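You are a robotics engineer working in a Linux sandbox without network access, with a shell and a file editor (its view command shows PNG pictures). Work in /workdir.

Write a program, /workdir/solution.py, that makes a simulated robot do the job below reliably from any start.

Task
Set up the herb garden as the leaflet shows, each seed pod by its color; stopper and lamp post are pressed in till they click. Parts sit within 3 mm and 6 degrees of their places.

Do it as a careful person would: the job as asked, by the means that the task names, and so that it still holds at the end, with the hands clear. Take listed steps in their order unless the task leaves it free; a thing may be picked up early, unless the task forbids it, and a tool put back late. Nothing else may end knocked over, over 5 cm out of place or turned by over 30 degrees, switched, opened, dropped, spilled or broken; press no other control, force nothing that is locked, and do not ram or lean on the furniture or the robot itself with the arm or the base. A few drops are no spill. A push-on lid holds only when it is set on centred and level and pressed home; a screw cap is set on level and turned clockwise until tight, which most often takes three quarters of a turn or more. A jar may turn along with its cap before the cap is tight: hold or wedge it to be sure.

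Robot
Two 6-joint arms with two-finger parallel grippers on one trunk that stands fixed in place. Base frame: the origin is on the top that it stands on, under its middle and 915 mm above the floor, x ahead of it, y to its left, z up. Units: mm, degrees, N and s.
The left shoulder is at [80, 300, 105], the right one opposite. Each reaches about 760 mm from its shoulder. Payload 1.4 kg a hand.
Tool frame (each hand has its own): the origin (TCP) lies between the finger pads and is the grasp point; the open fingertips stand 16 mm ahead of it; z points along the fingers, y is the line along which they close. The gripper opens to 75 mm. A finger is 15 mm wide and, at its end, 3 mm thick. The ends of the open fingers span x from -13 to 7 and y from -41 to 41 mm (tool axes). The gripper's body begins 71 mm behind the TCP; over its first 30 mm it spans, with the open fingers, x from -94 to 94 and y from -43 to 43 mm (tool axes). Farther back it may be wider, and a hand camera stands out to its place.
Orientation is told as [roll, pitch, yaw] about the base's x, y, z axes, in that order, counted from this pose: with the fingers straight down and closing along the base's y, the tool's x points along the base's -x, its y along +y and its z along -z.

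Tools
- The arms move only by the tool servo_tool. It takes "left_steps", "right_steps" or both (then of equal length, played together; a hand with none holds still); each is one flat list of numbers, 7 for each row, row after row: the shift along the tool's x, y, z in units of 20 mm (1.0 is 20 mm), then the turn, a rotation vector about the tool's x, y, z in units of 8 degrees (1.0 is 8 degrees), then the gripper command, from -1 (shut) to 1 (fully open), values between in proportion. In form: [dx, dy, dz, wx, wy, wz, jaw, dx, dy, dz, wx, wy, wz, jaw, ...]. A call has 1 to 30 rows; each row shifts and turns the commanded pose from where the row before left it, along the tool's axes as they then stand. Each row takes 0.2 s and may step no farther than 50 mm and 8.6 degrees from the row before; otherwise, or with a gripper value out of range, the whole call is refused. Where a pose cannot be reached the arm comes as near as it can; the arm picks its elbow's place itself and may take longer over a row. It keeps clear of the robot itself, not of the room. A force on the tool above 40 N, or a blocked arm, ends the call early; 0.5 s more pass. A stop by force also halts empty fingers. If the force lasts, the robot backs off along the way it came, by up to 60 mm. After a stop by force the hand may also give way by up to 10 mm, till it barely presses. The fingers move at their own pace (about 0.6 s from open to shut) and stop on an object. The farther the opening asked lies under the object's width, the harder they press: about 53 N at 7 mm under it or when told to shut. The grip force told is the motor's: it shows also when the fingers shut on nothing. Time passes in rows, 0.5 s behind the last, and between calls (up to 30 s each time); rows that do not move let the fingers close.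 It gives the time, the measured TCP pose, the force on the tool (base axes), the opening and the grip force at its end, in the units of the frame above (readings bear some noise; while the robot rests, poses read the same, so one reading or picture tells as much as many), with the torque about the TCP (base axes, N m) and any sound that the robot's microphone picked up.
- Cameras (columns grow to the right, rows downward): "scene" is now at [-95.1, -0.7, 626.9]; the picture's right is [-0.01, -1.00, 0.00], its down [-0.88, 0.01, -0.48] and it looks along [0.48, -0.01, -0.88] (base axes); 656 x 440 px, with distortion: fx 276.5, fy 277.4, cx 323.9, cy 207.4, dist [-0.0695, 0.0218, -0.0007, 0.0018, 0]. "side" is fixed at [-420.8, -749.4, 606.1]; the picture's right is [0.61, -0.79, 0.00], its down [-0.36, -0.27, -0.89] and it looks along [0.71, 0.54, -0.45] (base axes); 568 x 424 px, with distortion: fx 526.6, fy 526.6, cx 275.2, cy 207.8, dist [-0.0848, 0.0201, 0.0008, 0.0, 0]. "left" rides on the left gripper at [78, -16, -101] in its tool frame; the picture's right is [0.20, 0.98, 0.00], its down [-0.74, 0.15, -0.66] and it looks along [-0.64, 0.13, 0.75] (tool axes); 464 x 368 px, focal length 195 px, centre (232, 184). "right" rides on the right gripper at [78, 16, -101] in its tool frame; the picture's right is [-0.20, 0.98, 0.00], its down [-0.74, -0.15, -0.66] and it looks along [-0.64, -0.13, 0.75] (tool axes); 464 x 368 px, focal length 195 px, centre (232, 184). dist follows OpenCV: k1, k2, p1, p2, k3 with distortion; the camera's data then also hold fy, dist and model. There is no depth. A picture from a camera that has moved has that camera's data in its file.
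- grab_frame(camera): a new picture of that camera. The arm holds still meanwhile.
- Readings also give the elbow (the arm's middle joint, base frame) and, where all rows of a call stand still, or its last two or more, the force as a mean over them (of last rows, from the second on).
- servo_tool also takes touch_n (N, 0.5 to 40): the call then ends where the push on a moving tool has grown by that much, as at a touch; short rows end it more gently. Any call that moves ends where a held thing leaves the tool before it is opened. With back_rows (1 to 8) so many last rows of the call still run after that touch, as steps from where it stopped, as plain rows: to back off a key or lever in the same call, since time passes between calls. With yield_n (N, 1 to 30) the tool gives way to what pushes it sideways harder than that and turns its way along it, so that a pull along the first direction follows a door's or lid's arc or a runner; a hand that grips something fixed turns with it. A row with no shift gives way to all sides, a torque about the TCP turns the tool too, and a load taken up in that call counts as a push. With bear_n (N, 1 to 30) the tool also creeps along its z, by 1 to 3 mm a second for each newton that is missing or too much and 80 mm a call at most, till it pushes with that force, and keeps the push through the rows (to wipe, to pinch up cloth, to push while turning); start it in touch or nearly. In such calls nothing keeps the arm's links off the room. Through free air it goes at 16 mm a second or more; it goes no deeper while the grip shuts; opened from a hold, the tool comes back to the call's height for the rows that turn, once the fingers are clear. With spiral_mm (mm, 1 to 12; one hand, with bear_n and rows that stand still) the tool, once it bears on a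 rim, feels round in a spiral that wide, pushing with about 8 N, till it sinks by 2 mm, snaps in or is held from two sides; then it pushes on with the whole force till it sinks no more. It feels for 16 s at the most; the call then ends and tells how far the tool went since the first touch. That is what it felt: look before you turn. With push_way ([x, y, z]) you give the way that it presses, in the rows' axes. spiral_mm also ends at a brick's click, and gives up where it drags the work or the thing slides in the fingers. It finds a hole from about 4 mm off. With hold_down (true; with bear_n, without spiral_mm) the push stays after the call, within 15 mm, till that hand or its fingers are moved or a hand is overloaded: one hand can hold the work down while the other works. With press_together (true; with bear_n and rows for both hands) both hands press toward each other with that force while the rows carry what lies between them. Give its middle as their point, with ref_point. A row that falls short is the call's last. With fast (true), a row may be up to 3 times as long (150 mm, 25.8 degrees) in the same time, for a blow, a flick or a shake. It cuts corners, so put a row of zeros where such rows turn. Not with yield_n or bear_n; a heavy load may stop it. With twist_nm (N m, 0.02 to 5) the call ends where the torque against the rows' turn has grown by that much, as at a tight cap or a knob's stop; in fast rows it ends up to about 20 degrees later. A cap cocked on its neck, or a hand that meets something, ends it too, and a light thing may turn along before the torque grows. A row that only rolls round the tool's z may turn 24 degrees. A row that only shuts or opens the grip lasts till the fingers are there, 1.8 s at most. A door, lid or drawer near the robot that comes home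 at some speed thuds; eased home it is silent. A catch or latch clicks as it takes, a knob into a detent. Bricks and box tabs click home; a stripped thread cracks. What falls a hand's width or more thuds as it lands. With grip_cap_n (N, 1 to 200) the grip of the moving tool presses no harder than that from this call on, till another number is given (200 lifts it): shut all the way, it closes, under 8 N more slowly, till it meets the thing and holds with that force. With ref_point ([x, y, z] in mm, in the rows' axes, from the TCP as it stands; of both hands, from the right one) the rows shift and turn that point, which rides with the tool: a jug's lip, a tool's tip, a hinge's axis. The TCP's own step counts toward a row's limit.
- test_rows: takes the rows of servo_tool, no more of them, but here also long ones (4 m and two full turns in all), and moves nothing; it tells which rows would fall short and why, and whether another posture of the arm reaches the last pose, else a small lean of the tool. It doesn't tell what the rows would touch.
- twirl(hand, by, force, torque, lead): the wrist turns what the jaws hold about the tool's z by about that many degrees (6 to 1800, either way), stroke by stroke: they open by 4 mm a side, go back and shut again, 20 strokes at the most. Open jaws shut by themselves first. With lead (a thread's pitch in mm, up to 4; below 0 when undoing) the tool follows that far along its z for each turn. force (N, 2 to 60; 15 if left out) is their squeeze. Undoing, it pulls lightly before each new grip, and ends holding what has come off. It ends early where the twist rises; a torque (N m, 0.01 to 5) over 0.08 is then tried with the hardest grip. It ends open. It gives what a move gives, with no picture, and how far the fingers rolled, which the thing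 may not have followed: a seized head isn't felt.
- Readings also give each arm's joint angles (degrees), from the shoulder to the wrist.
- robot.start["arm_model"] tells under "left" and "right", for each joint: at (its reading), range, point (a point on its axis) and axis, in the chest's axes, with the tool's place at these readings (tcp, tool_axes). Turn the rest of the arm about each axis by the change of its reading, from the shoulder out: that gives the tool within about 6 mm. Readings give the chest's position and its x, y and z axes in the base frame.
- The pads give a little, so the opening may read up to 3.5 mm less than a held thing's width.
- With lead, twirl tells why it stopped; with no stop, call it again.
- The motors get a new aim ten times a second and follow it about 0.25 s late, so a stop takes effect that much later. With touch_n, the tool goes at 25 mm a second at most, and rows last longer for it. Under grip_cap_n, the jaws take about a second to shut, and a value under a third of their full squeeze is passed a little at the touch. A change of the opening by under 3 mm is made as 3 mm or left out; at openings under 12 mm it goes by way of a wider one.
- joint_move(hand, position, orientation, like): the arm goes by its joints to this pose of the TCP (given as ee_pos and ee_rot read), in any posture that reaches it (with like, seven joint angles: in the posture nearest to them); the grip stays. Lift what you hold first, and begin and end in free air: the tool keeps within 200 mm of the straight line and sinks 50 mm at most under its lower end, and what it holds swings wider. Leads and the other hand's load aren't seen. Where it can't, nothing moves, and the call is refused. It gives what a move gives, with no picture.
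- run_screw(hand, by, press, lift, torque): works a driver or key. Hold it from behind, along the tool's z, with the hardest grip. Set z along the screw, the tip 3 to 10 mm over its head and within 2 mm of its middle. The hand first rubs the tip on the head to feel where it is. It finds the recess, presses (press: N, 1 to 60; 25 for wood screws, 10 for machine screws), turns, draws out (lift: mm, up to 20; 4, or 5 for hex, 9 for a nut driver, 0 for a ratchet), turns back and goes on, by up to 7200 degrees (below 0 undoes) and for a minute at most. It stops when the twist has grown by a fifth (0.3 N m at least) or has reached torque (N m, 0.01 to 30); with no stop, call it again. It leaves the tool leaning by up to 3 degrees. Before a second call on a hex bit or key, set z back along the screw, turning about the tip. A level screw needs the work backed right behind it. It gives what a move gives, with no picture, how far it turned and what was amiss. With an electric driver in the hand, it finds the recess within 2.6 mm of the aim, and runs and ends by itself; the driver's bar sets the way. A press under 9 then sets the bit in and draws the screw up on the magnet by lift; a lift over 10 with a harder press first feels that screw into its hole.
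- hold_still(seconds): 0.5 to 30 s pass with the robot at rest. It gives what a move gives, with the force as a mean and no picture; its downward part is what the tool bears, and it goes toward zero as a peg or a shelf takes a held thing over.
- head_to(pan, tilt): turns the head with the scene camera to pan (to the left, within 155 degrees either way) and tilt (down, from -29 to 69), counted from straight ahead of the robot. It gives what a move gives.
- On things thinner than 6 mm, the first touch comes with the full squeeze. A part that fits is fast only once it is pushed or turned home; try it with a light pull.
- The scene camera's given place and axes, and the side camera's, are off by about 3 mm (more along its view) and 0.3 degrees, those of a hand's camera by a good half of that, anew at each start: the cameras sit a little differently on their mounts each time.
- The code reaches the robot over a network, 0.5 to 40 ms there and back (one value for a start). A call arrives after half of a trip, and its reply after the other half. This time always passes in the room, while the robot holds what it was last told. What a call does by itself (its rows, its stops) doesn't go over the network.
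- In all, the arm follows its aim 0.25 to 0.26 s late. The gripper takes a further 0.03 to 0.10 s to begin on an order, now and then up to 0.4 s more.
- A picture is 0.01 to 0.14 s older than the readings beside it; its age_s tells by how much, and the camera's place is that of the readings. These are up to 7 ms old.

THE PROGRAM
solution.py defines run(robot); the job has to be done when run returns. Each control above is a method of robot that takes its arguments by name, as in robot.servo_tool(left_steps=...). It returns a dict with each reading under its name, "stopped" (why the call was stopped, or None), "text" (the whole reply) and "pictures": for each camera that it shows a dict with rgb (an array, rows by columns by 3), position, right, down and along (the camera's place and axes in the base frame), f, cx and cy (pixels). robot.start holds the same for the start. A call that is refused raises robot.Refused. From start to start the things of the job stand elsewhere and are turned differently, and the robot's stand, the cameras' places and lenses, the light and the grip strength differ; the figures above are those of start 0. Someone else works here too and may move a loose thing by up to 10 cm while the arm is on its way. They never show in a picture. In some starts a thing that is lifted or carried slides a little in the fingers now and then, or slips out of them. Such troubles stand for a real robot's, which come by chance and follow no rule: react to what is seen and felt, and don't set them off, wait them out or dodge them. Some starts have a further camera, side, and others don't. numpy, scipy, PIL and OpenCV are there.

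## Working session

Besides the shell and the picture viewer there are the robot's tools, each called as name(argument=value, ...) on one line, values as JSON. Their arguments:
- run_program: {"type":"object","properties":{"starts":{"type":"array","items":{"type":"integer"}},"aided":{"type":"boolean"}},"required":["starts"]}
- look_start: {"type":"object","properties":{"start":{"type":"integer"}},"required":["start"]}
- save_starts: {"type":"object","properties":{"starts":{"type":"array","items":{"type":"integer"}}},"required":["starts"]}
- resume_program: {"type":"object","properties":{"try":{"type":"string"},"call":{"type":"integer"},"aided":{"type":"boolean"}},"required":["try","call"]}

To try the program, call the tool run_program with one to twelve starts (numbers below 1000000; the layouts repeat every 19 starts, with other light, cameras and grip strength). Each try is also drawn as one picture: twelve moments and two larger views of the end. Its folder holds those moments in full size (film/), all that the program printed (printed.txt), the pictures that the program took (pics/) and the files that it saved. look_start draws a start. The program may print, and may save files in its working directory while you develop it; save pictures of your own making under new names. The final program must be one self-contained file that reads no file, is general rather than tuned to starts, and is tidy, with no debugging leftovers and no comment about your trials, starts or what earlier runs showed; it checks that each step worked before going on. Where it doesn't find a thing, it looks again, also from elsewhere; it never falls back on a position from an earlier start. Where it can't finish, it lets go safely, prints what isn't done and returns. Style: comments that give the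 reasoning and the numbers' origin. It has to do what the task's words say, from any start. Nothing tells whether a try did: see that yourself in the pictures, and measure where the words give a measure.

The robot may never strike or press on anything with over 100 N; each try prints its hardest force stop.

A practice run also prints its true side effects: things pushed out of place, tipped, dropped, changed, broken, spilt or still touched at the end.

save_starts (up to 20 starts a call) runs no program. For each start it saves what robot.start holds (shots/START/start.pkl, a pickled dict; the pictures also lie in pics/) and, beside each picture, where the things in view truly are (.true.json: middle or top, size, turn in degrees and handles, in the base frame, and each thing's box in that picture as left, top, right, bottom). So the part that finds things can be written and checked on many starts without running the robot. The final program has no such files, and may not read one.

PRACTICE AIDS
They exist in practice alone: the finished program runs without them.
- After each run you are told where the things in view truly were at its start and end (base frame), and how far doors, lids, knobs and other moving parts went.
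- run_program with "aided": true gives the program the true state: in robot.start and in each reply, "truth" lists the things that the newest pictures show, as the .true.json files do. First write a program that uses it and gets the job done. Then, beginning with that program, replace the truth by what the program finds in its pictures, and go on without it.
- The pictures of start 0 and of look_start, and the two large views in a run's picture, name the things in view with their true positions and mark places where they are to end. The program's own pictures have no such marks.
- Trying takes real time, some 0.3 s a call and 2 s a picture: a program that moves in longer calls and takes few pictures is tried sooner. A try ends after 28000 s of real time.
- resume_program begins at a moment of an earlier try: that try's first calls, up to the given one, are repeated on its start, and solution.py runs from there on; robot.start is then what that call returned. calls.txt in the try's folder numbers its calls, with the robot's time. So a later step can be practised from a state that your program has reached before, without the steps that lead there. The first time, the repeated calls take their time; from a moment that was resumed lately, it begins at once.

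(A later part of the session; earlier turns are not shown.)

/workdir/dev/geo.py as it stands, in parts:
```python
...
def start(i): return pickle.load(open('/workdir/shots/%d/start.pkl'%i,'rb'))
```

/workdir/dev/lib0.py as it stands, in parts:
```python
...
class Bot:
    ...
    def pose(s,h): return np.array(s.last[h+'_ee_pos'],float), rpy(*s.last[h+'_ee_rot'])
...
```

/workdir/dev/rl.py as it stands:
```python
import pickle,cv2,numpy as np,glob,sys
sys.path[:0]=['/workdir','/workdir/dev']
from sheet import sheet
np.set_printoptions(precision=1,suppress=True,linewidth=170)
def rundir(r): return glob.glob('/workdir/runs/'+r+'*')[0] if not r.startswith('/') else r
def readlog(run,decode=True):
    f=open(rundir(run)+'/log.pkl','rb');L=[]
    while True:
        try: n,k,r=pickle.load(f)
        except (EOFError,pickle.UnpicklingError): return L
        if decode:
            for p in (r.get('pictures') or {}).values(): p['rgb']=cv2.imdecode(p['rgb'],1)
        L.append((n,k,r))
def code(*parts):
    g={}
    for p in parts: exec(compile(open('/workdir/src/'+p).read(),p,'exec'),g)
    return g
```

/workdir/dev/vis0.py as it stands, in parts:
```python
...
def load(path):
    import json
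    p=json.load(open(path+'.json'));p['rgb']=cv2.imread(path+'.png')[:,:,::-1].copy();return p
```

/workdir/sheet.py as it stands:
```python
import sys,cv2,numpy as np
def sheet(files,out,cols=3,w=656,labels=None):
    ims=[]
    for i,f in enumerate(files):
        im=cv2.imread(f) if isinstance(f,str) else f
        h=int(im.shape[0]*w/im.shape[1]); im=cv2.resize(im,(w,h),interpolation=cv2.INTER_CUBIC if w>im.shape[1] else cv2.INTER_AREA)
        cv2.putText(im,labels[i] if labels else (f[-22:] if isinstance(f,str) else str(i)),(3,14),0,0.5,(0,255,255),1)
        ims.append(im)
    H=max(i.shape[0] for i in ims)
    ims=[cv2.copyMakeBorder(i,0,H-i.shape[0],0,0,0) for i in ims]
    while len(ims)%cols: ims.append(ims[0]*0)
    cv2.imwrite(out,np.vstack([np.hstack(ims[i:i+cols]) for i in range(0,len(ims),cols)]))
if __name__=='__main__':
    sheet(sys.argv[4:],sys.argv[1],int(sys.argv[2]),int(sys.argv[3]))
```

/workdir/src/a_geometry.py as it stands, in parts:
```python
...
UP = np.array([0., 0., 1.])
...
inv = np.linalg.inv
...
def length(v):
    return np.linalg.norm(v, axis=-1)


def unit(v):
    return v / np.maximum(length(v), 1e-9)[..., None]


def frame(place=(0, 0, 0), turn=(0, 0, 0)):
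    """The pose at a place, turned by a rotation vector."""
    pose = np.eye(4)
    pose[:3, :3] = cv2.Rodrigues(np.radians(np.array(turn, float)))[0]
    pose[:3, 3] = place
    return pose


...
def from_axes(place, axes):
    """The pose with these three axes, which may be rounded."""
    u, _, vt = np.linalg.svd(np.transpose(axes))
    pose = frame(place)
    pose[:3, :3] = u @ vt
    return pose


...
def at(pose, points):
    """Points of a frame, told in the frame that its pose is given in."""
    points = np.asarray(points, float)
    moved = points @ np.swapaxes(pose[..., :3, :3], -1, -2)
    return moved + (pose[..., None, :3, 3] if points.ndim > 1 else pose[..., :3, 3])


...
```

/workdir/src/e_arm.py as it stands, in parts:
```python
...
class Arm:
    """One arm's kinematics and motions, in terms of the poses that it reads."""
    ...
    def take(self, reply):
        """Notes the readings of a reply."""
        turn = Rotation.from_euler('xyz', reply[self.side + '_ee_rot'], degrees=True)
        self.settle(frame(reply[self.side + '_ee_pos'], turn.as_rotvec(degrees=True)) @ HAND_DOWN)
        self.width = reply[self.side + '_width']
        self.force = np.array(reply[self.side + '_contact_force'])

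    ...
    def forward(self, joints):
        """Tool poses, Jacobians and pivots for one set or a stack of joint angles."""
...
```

```bash
cd /workdir/src && cat > b_shapes.py <<'E'


# -------------------------------------------------------------------- shapes

class Block:
    """An upright block with rounded corners, or a hole of that shape.

    half: half its size along x and y. edges: which outlines show in pictures, of
    t(op), b(ottom) and s(ides); T is a top whose near edge shows as well. taper: how
    much narrower its foot is. tone: its colour. shade: 1 if it is always lighter than
    what lies beside it, -1 if darker.
    """

    def __init__(self, half, heights, middle=(0, 0), radius=0, bevel=0, taper=0, edges='tbs',
                 hole=False, solid=True, tone=None, shade=0):
        self.half, self.middle = np.array(half, float), np.array([*middle, 0.])
        self.bottom, self.top = heights
        self.radius, self.bevel, self.taper, self.edges = radius, bevel, taper, edges
        self.hole, self.solid, self.tone, self.shade = hole, solid and not hole, tone, shade
        self.core = np.array([*self.half - radius, 0])
        self.slope = taper / (self.top - self.bottom)
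        self.spacing = np.clip(self.half.sum() / 14, 2, 8)
        # Points and outward normals round the block: a side and a corner at a time.
        points, normals = [], []
        for quarter, corner in enumerate(self.core * [(1, 1, 0), (-1, 1, 0), (-1, -1, 0), (1, -1, 0)]):
            out, along = flat(yaw=90 * quarter)[:3, :2].T
            for share in self.shares(2 * abs(self.core @ along)):
                points.append(corner + radius * out - along * share * 2 * abs(self.core @ along))
                normals.append(out)
            for share in self.shares(radius * np.pi / 2):
                normals.append(flat(yaw=90 * (quarter + share))[:3, 0])
                points.append(corner + radius * normals[-1])
        self.rim, self.normals = np.array(points) + self.middle, np.array(normals)
        # Bounding planes (normal, offset), to tell what the block hides.
        around = np.array([flat(yaw=yaw)[:3, 0] for yaw in np.arange(0, 360, 22.5 if radius > 4 else 90)])
        offsets = around @ self.middle + abs(around) @ self.core + radius - self.slope * self.top
        self.planes = np.vstack([np.c_[around - self.slope * UP, offsets],
                                 [*UP, self.top], [*-UP, -self.bottom]])

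    def shares(self, span):
        count = int(span / self.spacing + .5)
        return (np.arange(count) + .5) / max(count, 1)

    def outline(self, eye):
        """Points of the edges that face an eye: place, direction, outward normal, shade."""
        found = [(np.zeros((0, 3)),) * 3 + (np.zeros(0),)]
        side = unit(self.normals - self.slope * UP) * (-1 if self.hole else 1)
        along = np.cross(UP, self.normals)
        for key, height, cap, inset in (('t', self.top, UP, 0), ('b', self.bottom, -UP, self.taper)):
            if key in self.edges.lower():
                points = self.rim - inset * self.normals + height * UP
                sight = unit(eye - points)
                cap_shows, side_shows = sight @ cap > 0, (sight * side).sum(1) > 0
                crease = cap_shows & side_shows
                out = unit(np.cross(along, sight))
                out *= np.sign((out * (cap + side)).sum(1))[:, None]
                # A bevel draws the outline in from the sharp corner.
                points = points + self.bevel * (np.where(crease[:, None], unit(cap + side), out) - cap - side)
                keep = cap_shows | side_shows if key.upper() in self.edges else cap_shows != side_shows
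                found.append((points[keep], along[keep], out[keep], np.where(crease, 0, self.shade)[keep]))
        shares = self.shares(self.top - self.bottom)[:, None] if 's' in self.edges else []
        for hand in (1, -1) if len(shares) else ():
            # The upright line at which the line of sight grazes the block.
            head = self.middle + self.top * UP
            out = unit(np.cross(UP, eye - head)) * hand
            for _ in range(3):
                corner = head + np.sign(out) * self.core
                sight = (eye - corner) * [1, 1, 0]
                cosine = (self.radius + self.slope * (eye - corner)[2]) / max(length(sight), 1e-6)
                out = unit(cosine * unit(sight) + hand * np.sqrt(max(0, 1 - cosine ** 2)) * np.cross(UP, unit(sight)))
            if abs(cosine) < 1:
                down = (self.bottom - self.top) * UP - self.taper * out
                found.append((corner + self.radius * out + shares * down, unit(down) + 0 * shares,
                              out + 0 * shares, np.full(len(shares), self.shade)))
        return [np.concatenate(column) for column in zip(*found)]

    def distance(self, points):
        """How far points lie outside the block (below zero: inside)."""
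        past = abs(points - self.middle) - self.core
        aside = length(np.maximum(past[..., :2], 0)) + np.minimum(past[..., :2].max(-1), 0) - self.radius
        above = np.maximum(points[..., 2] - self.top, self.bottom - points[..., 2])
        return np.hypot(np.maximum(aside, 0), np.maximum(above, 0)) + np.minimum(np.maximum(aside, above), 0)


def disc(radius, heights, middle=(0, 0), **look):
    return Block((radius, radius), heights, middle, radius, **look)


def behind(planes, eye, points, depth):
    """Which points an eye sees only through more than this depth of a convex body."""
    rays = points - eye
    rate = rays @ planes[:, :3].T
    cross = (planes[:, 3] - planes[:, :3] @ eye) / np.where(abs(rate) < 1e-9, 1e-9, rate)
    enter = np.where(rate < 0, cross, 0).max(1).clip(0)
    leave = np.where(rate >= 0, cross, 1).min(1).clip(max=1)
    return (leave - enter) * length(rays) > depth


# The kit's sizes were measured by fitting these outlines to close-up pictures from
# many sides. The leaflet gives the order of the steps and each pod's hole.
TRAY_TOP = 9  # of the mat and the board that the parts are laid out on
TANK_FLOOR, TANK_TOP, CRADLE_X, SOCKET_X = 8, 76, 29.3, 82.3
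DECK_TOP, POD_RING, POD_FLOOR, POD_TOP, POST_TOP = 5, 33.2, 40, 47, 201
SLEEVE_X = 104.8
POD_HOLES = {'green': (-30, 70), 'red': (-30, 0), 'yellow': (-30, -70),
             'purple': (26, 45), 'blue': (26, -45)}
STOPPER_HOLE, DIPSTICK_HOLE = (44, 88), (44, -88)

SHAPES = {
    'tank': [
        Block((69.5, 115), (0, TANK_TOP), radius=4, bevel=1, edges='ts', solid=False, tone='white'),
        Block((66.6, 112.1), (TANK_FLOOR, TANK_TOP), bevel=1, edges='t', hole=True),
        Block((19.8, 24), (TANK_FLOOR, 13.2), (CRADLE_X, 0), edges='tb', solid=False, shade=-1),
        Block((16.7, 20.9), (TANK_FLOOR, 13.2), (CRADLE_X, 0), edges='tb', hole=True),
        Block((11.8, 17.1), (0, 75.4), (SOCKET_X, 0), edges='ts', solid=False),
        Block((7, 12), (20, 75.4), (SOCKET_X, 0), edges='T', hole=True, shade=1),
        *(Block((1.5, 115), (0, TANK_TOP), (x, 0), edges='') for x in (68, -68)),
        *(Block((69.5, 1.5), (0, TANK_TOP), (0, y), edges='') for y in (113.5, -113.5))],
    'mat': [Block((110, 140), (0, 8.3), radius=15, edges='t', solid=False, tone='mat')],
    'board': [Block((135, 150), (0, 7.2), radius=15, edges='t', solid=False, tone='wood')],
    'pump': [
        Block((16.7, 19.7), (0, 33.6), radius=2.6, bevel=2.6, tone='black', shade=-1),
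        disc(5, (33.6, 46), bevel=1.8, tone='blue')],
    'deck': [
        Block((65, 110), (0, DECK_TOP), edges='tb', tone='slate'),
        *(disc(15.3, (0, DECK_TOP), place, edges='tb', hole=True, tone='slate') for place in POD_HOLES.values()),
        disc(10.7, (0, DECK_TOP), STOPPER_HOLE, edges='tb', hole=True),
        disc(5.3, (0, DECK_TOP), DIPSTICK_HOLE, edges='tb', hole=True),
        Block((24.1, 4.4), (DECK_TOP, 23), (25.7, 0), radius=1.5, bevel=1.5, edges='ts')],
    'dipstick': [
        disc(8, (50, 66), bevel=1, tone='orange'),
        disc(4.3, (0, 50), edges='s', tone='white')],
    'stopper': [
        disc(13, (6.3, 10), bevel=.3, edges='tb', tone='teal'),
        disc(7.9, (10, 23), bevel=1, edges='ts'),
        disc(8.9, (0, 6.3), bevel=1, edges='bs')],
    'post': [Block((7, 11.5), (0, POST_TOP), radius=1, bevel=1, tone='steel')],
    'hood': [
        Block((37.6, 100), (0, 11), (37.6, 0), radius=20, bevel=1.6, edges='tb', tone='white'),
        Block((40.5, 15), (11, 26.3), (52.2, 0), radius=1.5, bevel=1.5, edges='ts'),
        Block((12, 17.3), (0, 34), (SLEEVE_X, 0))],
    'dome': [
        disc(15, (0, 28.3), bevel=10, edges='t', solid=False, tone='glass'),
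        disc(15, (0, 18), edges='bs', solid=False, tone='glass')],
    'dipstick stand': [disc(10.9, (0, 18.2))],
    'post stand': [Block((12.5, 17.4), (0, 24.5))],
    **{colour + ' pod': [
        disc(19.1, (POD_RING, 46.6), bevel=.3, tone=colour),
        disc(15.4, (POD_FLOOR, 44.8), edges='T', hole=True),
        disc(14.1, (0, POD_RING), bevel=.5, taper=2, edges='bs', tone='black', shade=-1)]
       for colour in POD_HOLES}}


def hand_hulls(opening, side):
    """Corners of the two fingers, the gripper's body and its camera, in the tool frame.

    The finger's wedge was measured in pictures of one hand taken by the other.
    """
    finger = np.array([(7, 0, 16), (-3, 0, 16), (7, 3, 16), (-3, 3, 16), (7, 0, -70), (7, 26, -62),
                       (7, 26, -70), (-98, 0, -47), (-98, 0, -65), (-98, 26, -55)]) + (0, opening / 2, 0)
    body = np.array(list(itertools.product((-98, 7), (-48, 48), (-62, -170))))
    camera = np.array(list(itertools.product((7, 100), (-25, 25), (-88, -125))))
    return [finger, finger * (1, -1, 1), body, camera + (0, -16 if side == 'left' else 16, 0)]
E
cat > c_view.py <<'E'


# ------------------------------------------------------------------ pictures

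class View:
    """A picture, prepared for finding edges and colours. Points are in the camera's frame."""

    def __init__(self, picture):
        self.told = from_axes(picture['position'], [picture['right'], picture['down'], picture['along']])
        self.focal = np.array([picture['f'], picture.get('fy', picture['f'])])
        self.centre = np.array([picture['cx'], picture['cy']]) - .5
        self.dist = picture.get('dist')
        self.rgb = picture['rgb']
        self.size = np.array(self.rgb.shape[1::-1])
        # Logarithms make an edge equally strong in sun and shade. The three channels
        # are lightness, red against green, and yellow against blue.
        logs = np.log(cv2.GaussianBlur(self.rgb.astype(np.float32), (0, 0), .6) + 25)
        self.image = logs @ np.array([[.3, 1, .4], [.5, -1, .4], [.2, 0, -.8]], np.float32)
        self.maps = {}

    def pixels(self, points):
        x, y = (points[..., i] / np.maximum(points[..., 2], 1) for i in (0, 1))
        if self.dist is not None:
            k1, k2, p1, p2, _ = self.dist
            r2 = np.minimum(x * x + y * y, 4)
            gain = 1 + k1 * r2 + k2 * r2 * r2
            x, y = (x * gain + 2 * p1 * x * y + p2 * (r2 + 2 * x * x),
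                    y * gain + 2 * p2 * x * y + p1 * (r2 + 2 * y * y))
        return np.stack([x, y], -1) * self.focal + self.centre

    def shows(self, points, border=4):
        pixels = self.pixels(points)
        return ((pixels > border) & (pixels < self.size - 1 - border)).all(-1) & (points[..., 2] > 20)

    def lookup(self, pixels):
        """Row and column of the nearest pixels, to index a map with."""
        index = np.clip(pixels + .5, 0, self.size - 1).astype(int)
        return index[..., 1], index[..., 0]
E
cd ../dev; cat > tw.py <<'E'
# true world from the truth files
from rl import *
import json
def truth_poses(things,G):
    flat=G['flat'];out=[]
    nm={'basil':'green','chili':'red','dill':'yellow','thyme':'purple','mint':'blue'}
    for t in things:
        n=t['name'];c=t['centre'];T=flat(c[0],c[1],t['foot_top_z'][0],t['yaw']+90)
        if 'tank' in n: out.append(('tank',T@flat(-12.5)))
        elif 'pod deck' in n: out.append(('deck',T))
        elif 'seed pod' in n: out.append((nm[n.split()[0]]+' pod',T))
        elif 'hood' in n: out.append(('hood',T@flat(-58.4)))
        else: out.append((n.split()[-1],T))
    return out
def layout(start,G):
    flat=G['flat'];th={}
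    for c in ('scene','side','left','right'):
        for t in json.load(open('/workdir/shots/%d/pics/000_%s.true.json'%(start%19,c)))['things']: th[(t['name'],tuple(t['centre']))]=t
    W=truth_poses(th.values(),G);D=dict(W)
    W+=[('mat',D['deck']@flat(36,0,-9)),('board',D['green pod']@flat(105,0,-9)),('post stand',D['deck']@flat(114,110)),('dipstick stand',D['dipstick'])]
    if 'post' not in D: W.append(('post',D['deck']@flat(114,110)))
    return W
E
cat > t3.py <<'E'
from tw import *
G=code('a_geometry.py','b_shapes.py','c_view.py','e_arm.py');globals().update(G)
data={}
def do(start,cam,pic,rep):
    v=View(pic);W=layout(start,G);C=inv(v.told);eye=v.told[:3,3]
    class R: start=S0
    occ=[]
    for s in ('left','right'):
        a=Arm(R,s);a.take(rep);pv=a.forward(a.joints)[2]
        for p,q in ((pv[0],pv[2]),(pv[2],pv[3]),(pv[3],a.pose[:3,3])):
            occ.append((p,q))
    def free(P):
        ok=v.shows(at(C,P))
        for p,q in occ:
            for t in np.linspace(0,1,12):
                c=p+t*(q-p);d=unit(P-eye);ok&=length(np.cross(c-eye,d))>65
        for n,T in W:
            for b in SHAPES[n]:
                if b.solid and b.edges: ok&=~behind(b.planes,at(inv(T),eye),at(inv(T),P),3)
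        return ok
    g=np.array([(x,y,0) for x in range(20,440,10) for y in range(-250,230,10)],float);ok=free(g)
    T=dict(W)['tank'];ok&=~behind(SHAPES['tank'][0].planes,at(inv(T),eye),at(inv(T),g),0)
    ref=np.median(v.image[v.lookup(v.pixels(at(C,g[ok])))],0)
    data.setdefault('REF',[]).append(ref)
    for n,T in W:
        for b in SHAPES[n]:
            if b.tone and not b.hole:
                P,Tn,M,_=b.outline(at(inv(T),eye));d=min(6,b.half.min()*.5);Q=P-d*M;Q=Q+unit(at(inv(T),eye)-Q)*20
                Q=at(T,Q);ok=free(Q)
                if ok.mean()>.5: data.setdefault(b.tone+':'+n.split()[-1],[]).append(np.median(v.image[v.lookup(v.pixels(at(C,Q[ok])))],0)-ref)
for d in glob.glob('/workdir/shots/*'):
    S0=pickle.load(open(d+'/start.pkl','rb'));do(int(d.split('/')[-1]),'scene',S0['pictures']['scene'],S0)
for d in glob.glob('/workdir/runs/009_*'):
    L=readlog(d);S0=L[0][2]
    for n,k,r in L:
        if n!='grab_frame': rep=r
        elif k['camera']=='scene': do(int(d.split('start')[-1]),'scene',r['pictures']['scene'],rep)
np.set_printoptions(precision=2)
for k,x in sorted(data.items()):
    x=np.array(x);print('%-16s'%k,len(x),np.median(x,0),'p5',np.percentile(x,5,0),'p95',np.percentile(x,95,0))
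E
python t3.py
```

```text
REF              39 [5.33 0.23 0.37] p5 [5.2  0.14 0.34] p95 [5.45 0.26 0.46]
black:pod        125 [-1.33  0.06 -0.05] p5 [-1.51 -0.05 -0.21] p95 [-1.09  0.27  0.15]
black:pump       39 [-1.05 -0.13 -0.16] p5 [-1.13 -0.18 -0.21] p95 [-0.94  0.02 -0.1 ]
blue:pod         15 [-0.7  -0.36 -0.51] p5 [-0.84 -0.44 -0.59] p95 [-0.54 -0.15 -0.36]
blue:pump        39 [-0.77 -0.33 -0.5 ] p5 [-1.   -0.44 -0.58] p95 [-0.59 -0.07 -0.27]
glass:dome       359 [-0.2  -0.02 -0.1 ] p5 [-0.37 -0.06 -0.17] p95 [-0.08  0.15  0.03]
green:pod        38 [-0.76 -0.5   0.13] p5 [-0.89 -0.57  0.09] p95 [-0.64 -0.34  0.2 ]
mat:mat          5 [-0.2  -0.06 -0.02] p5 [-0.24 -0.2  -0.08] p95 [-0.17 -0.03  0.  ]
orange:dipstick  21 [-0.36  0.29  0.32] p5 [-0.47  0.05 -0.02] p95 [-0.25  0.35  0.45]
purple:pod       39 [-0.74  0.33 -0.33] p5 [-0.83  0.28 -0.39] p95 [-0.64  0.5  -0.27]
red:pod          4 [-0.95  0.87  0.36] p5 [-1.05  0.75  0.33] p95 [-0.8   1.03  0.45]
slate:deck       9 [-0.5  -0.06 -0.12] p5 [-0.56 -0.09 -0.17] p95 [-0.46  0.1  -0.08]
steel:post       4 [-0.26  0.   -0.09] p5 [-0.35 -0.06 -0.12] p95 [-0.2   0.08 -0.05]
teal:stopper     39 [-0.63 -0.73 -0.49] p5 [-0.75 -0.82 -0.56] p95 [-0.54 -0.51 -0.37]
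white:dipstick   32 [-0.17 -0.19 -0.21] p5 [-0.37 -0.22 -0.27] p95 [-0.06 -0.05 -0.14]
white:hood       39 [ 0.07 -0.06 -0.09] p5 [-0.31 -0.1  -0.12] p95 [0.13 0.18 0.01]
white:tank       39 [-0.   -0.1  -0.18] p5 [-0.06 -0.12 -0.22] p95 [ 0.06 -0.01 -0.14]
wood:board       35 [-0.32  0.22  0.32] p5 [-0.4   0.17  0.25] p95 [-0.28  0.34  0.37]
yellow:pod       39 [-0.33  0.12  0.65] p5 [-0.42  0.09  0.55] p95 [-0.27  0.2   0.78]
```

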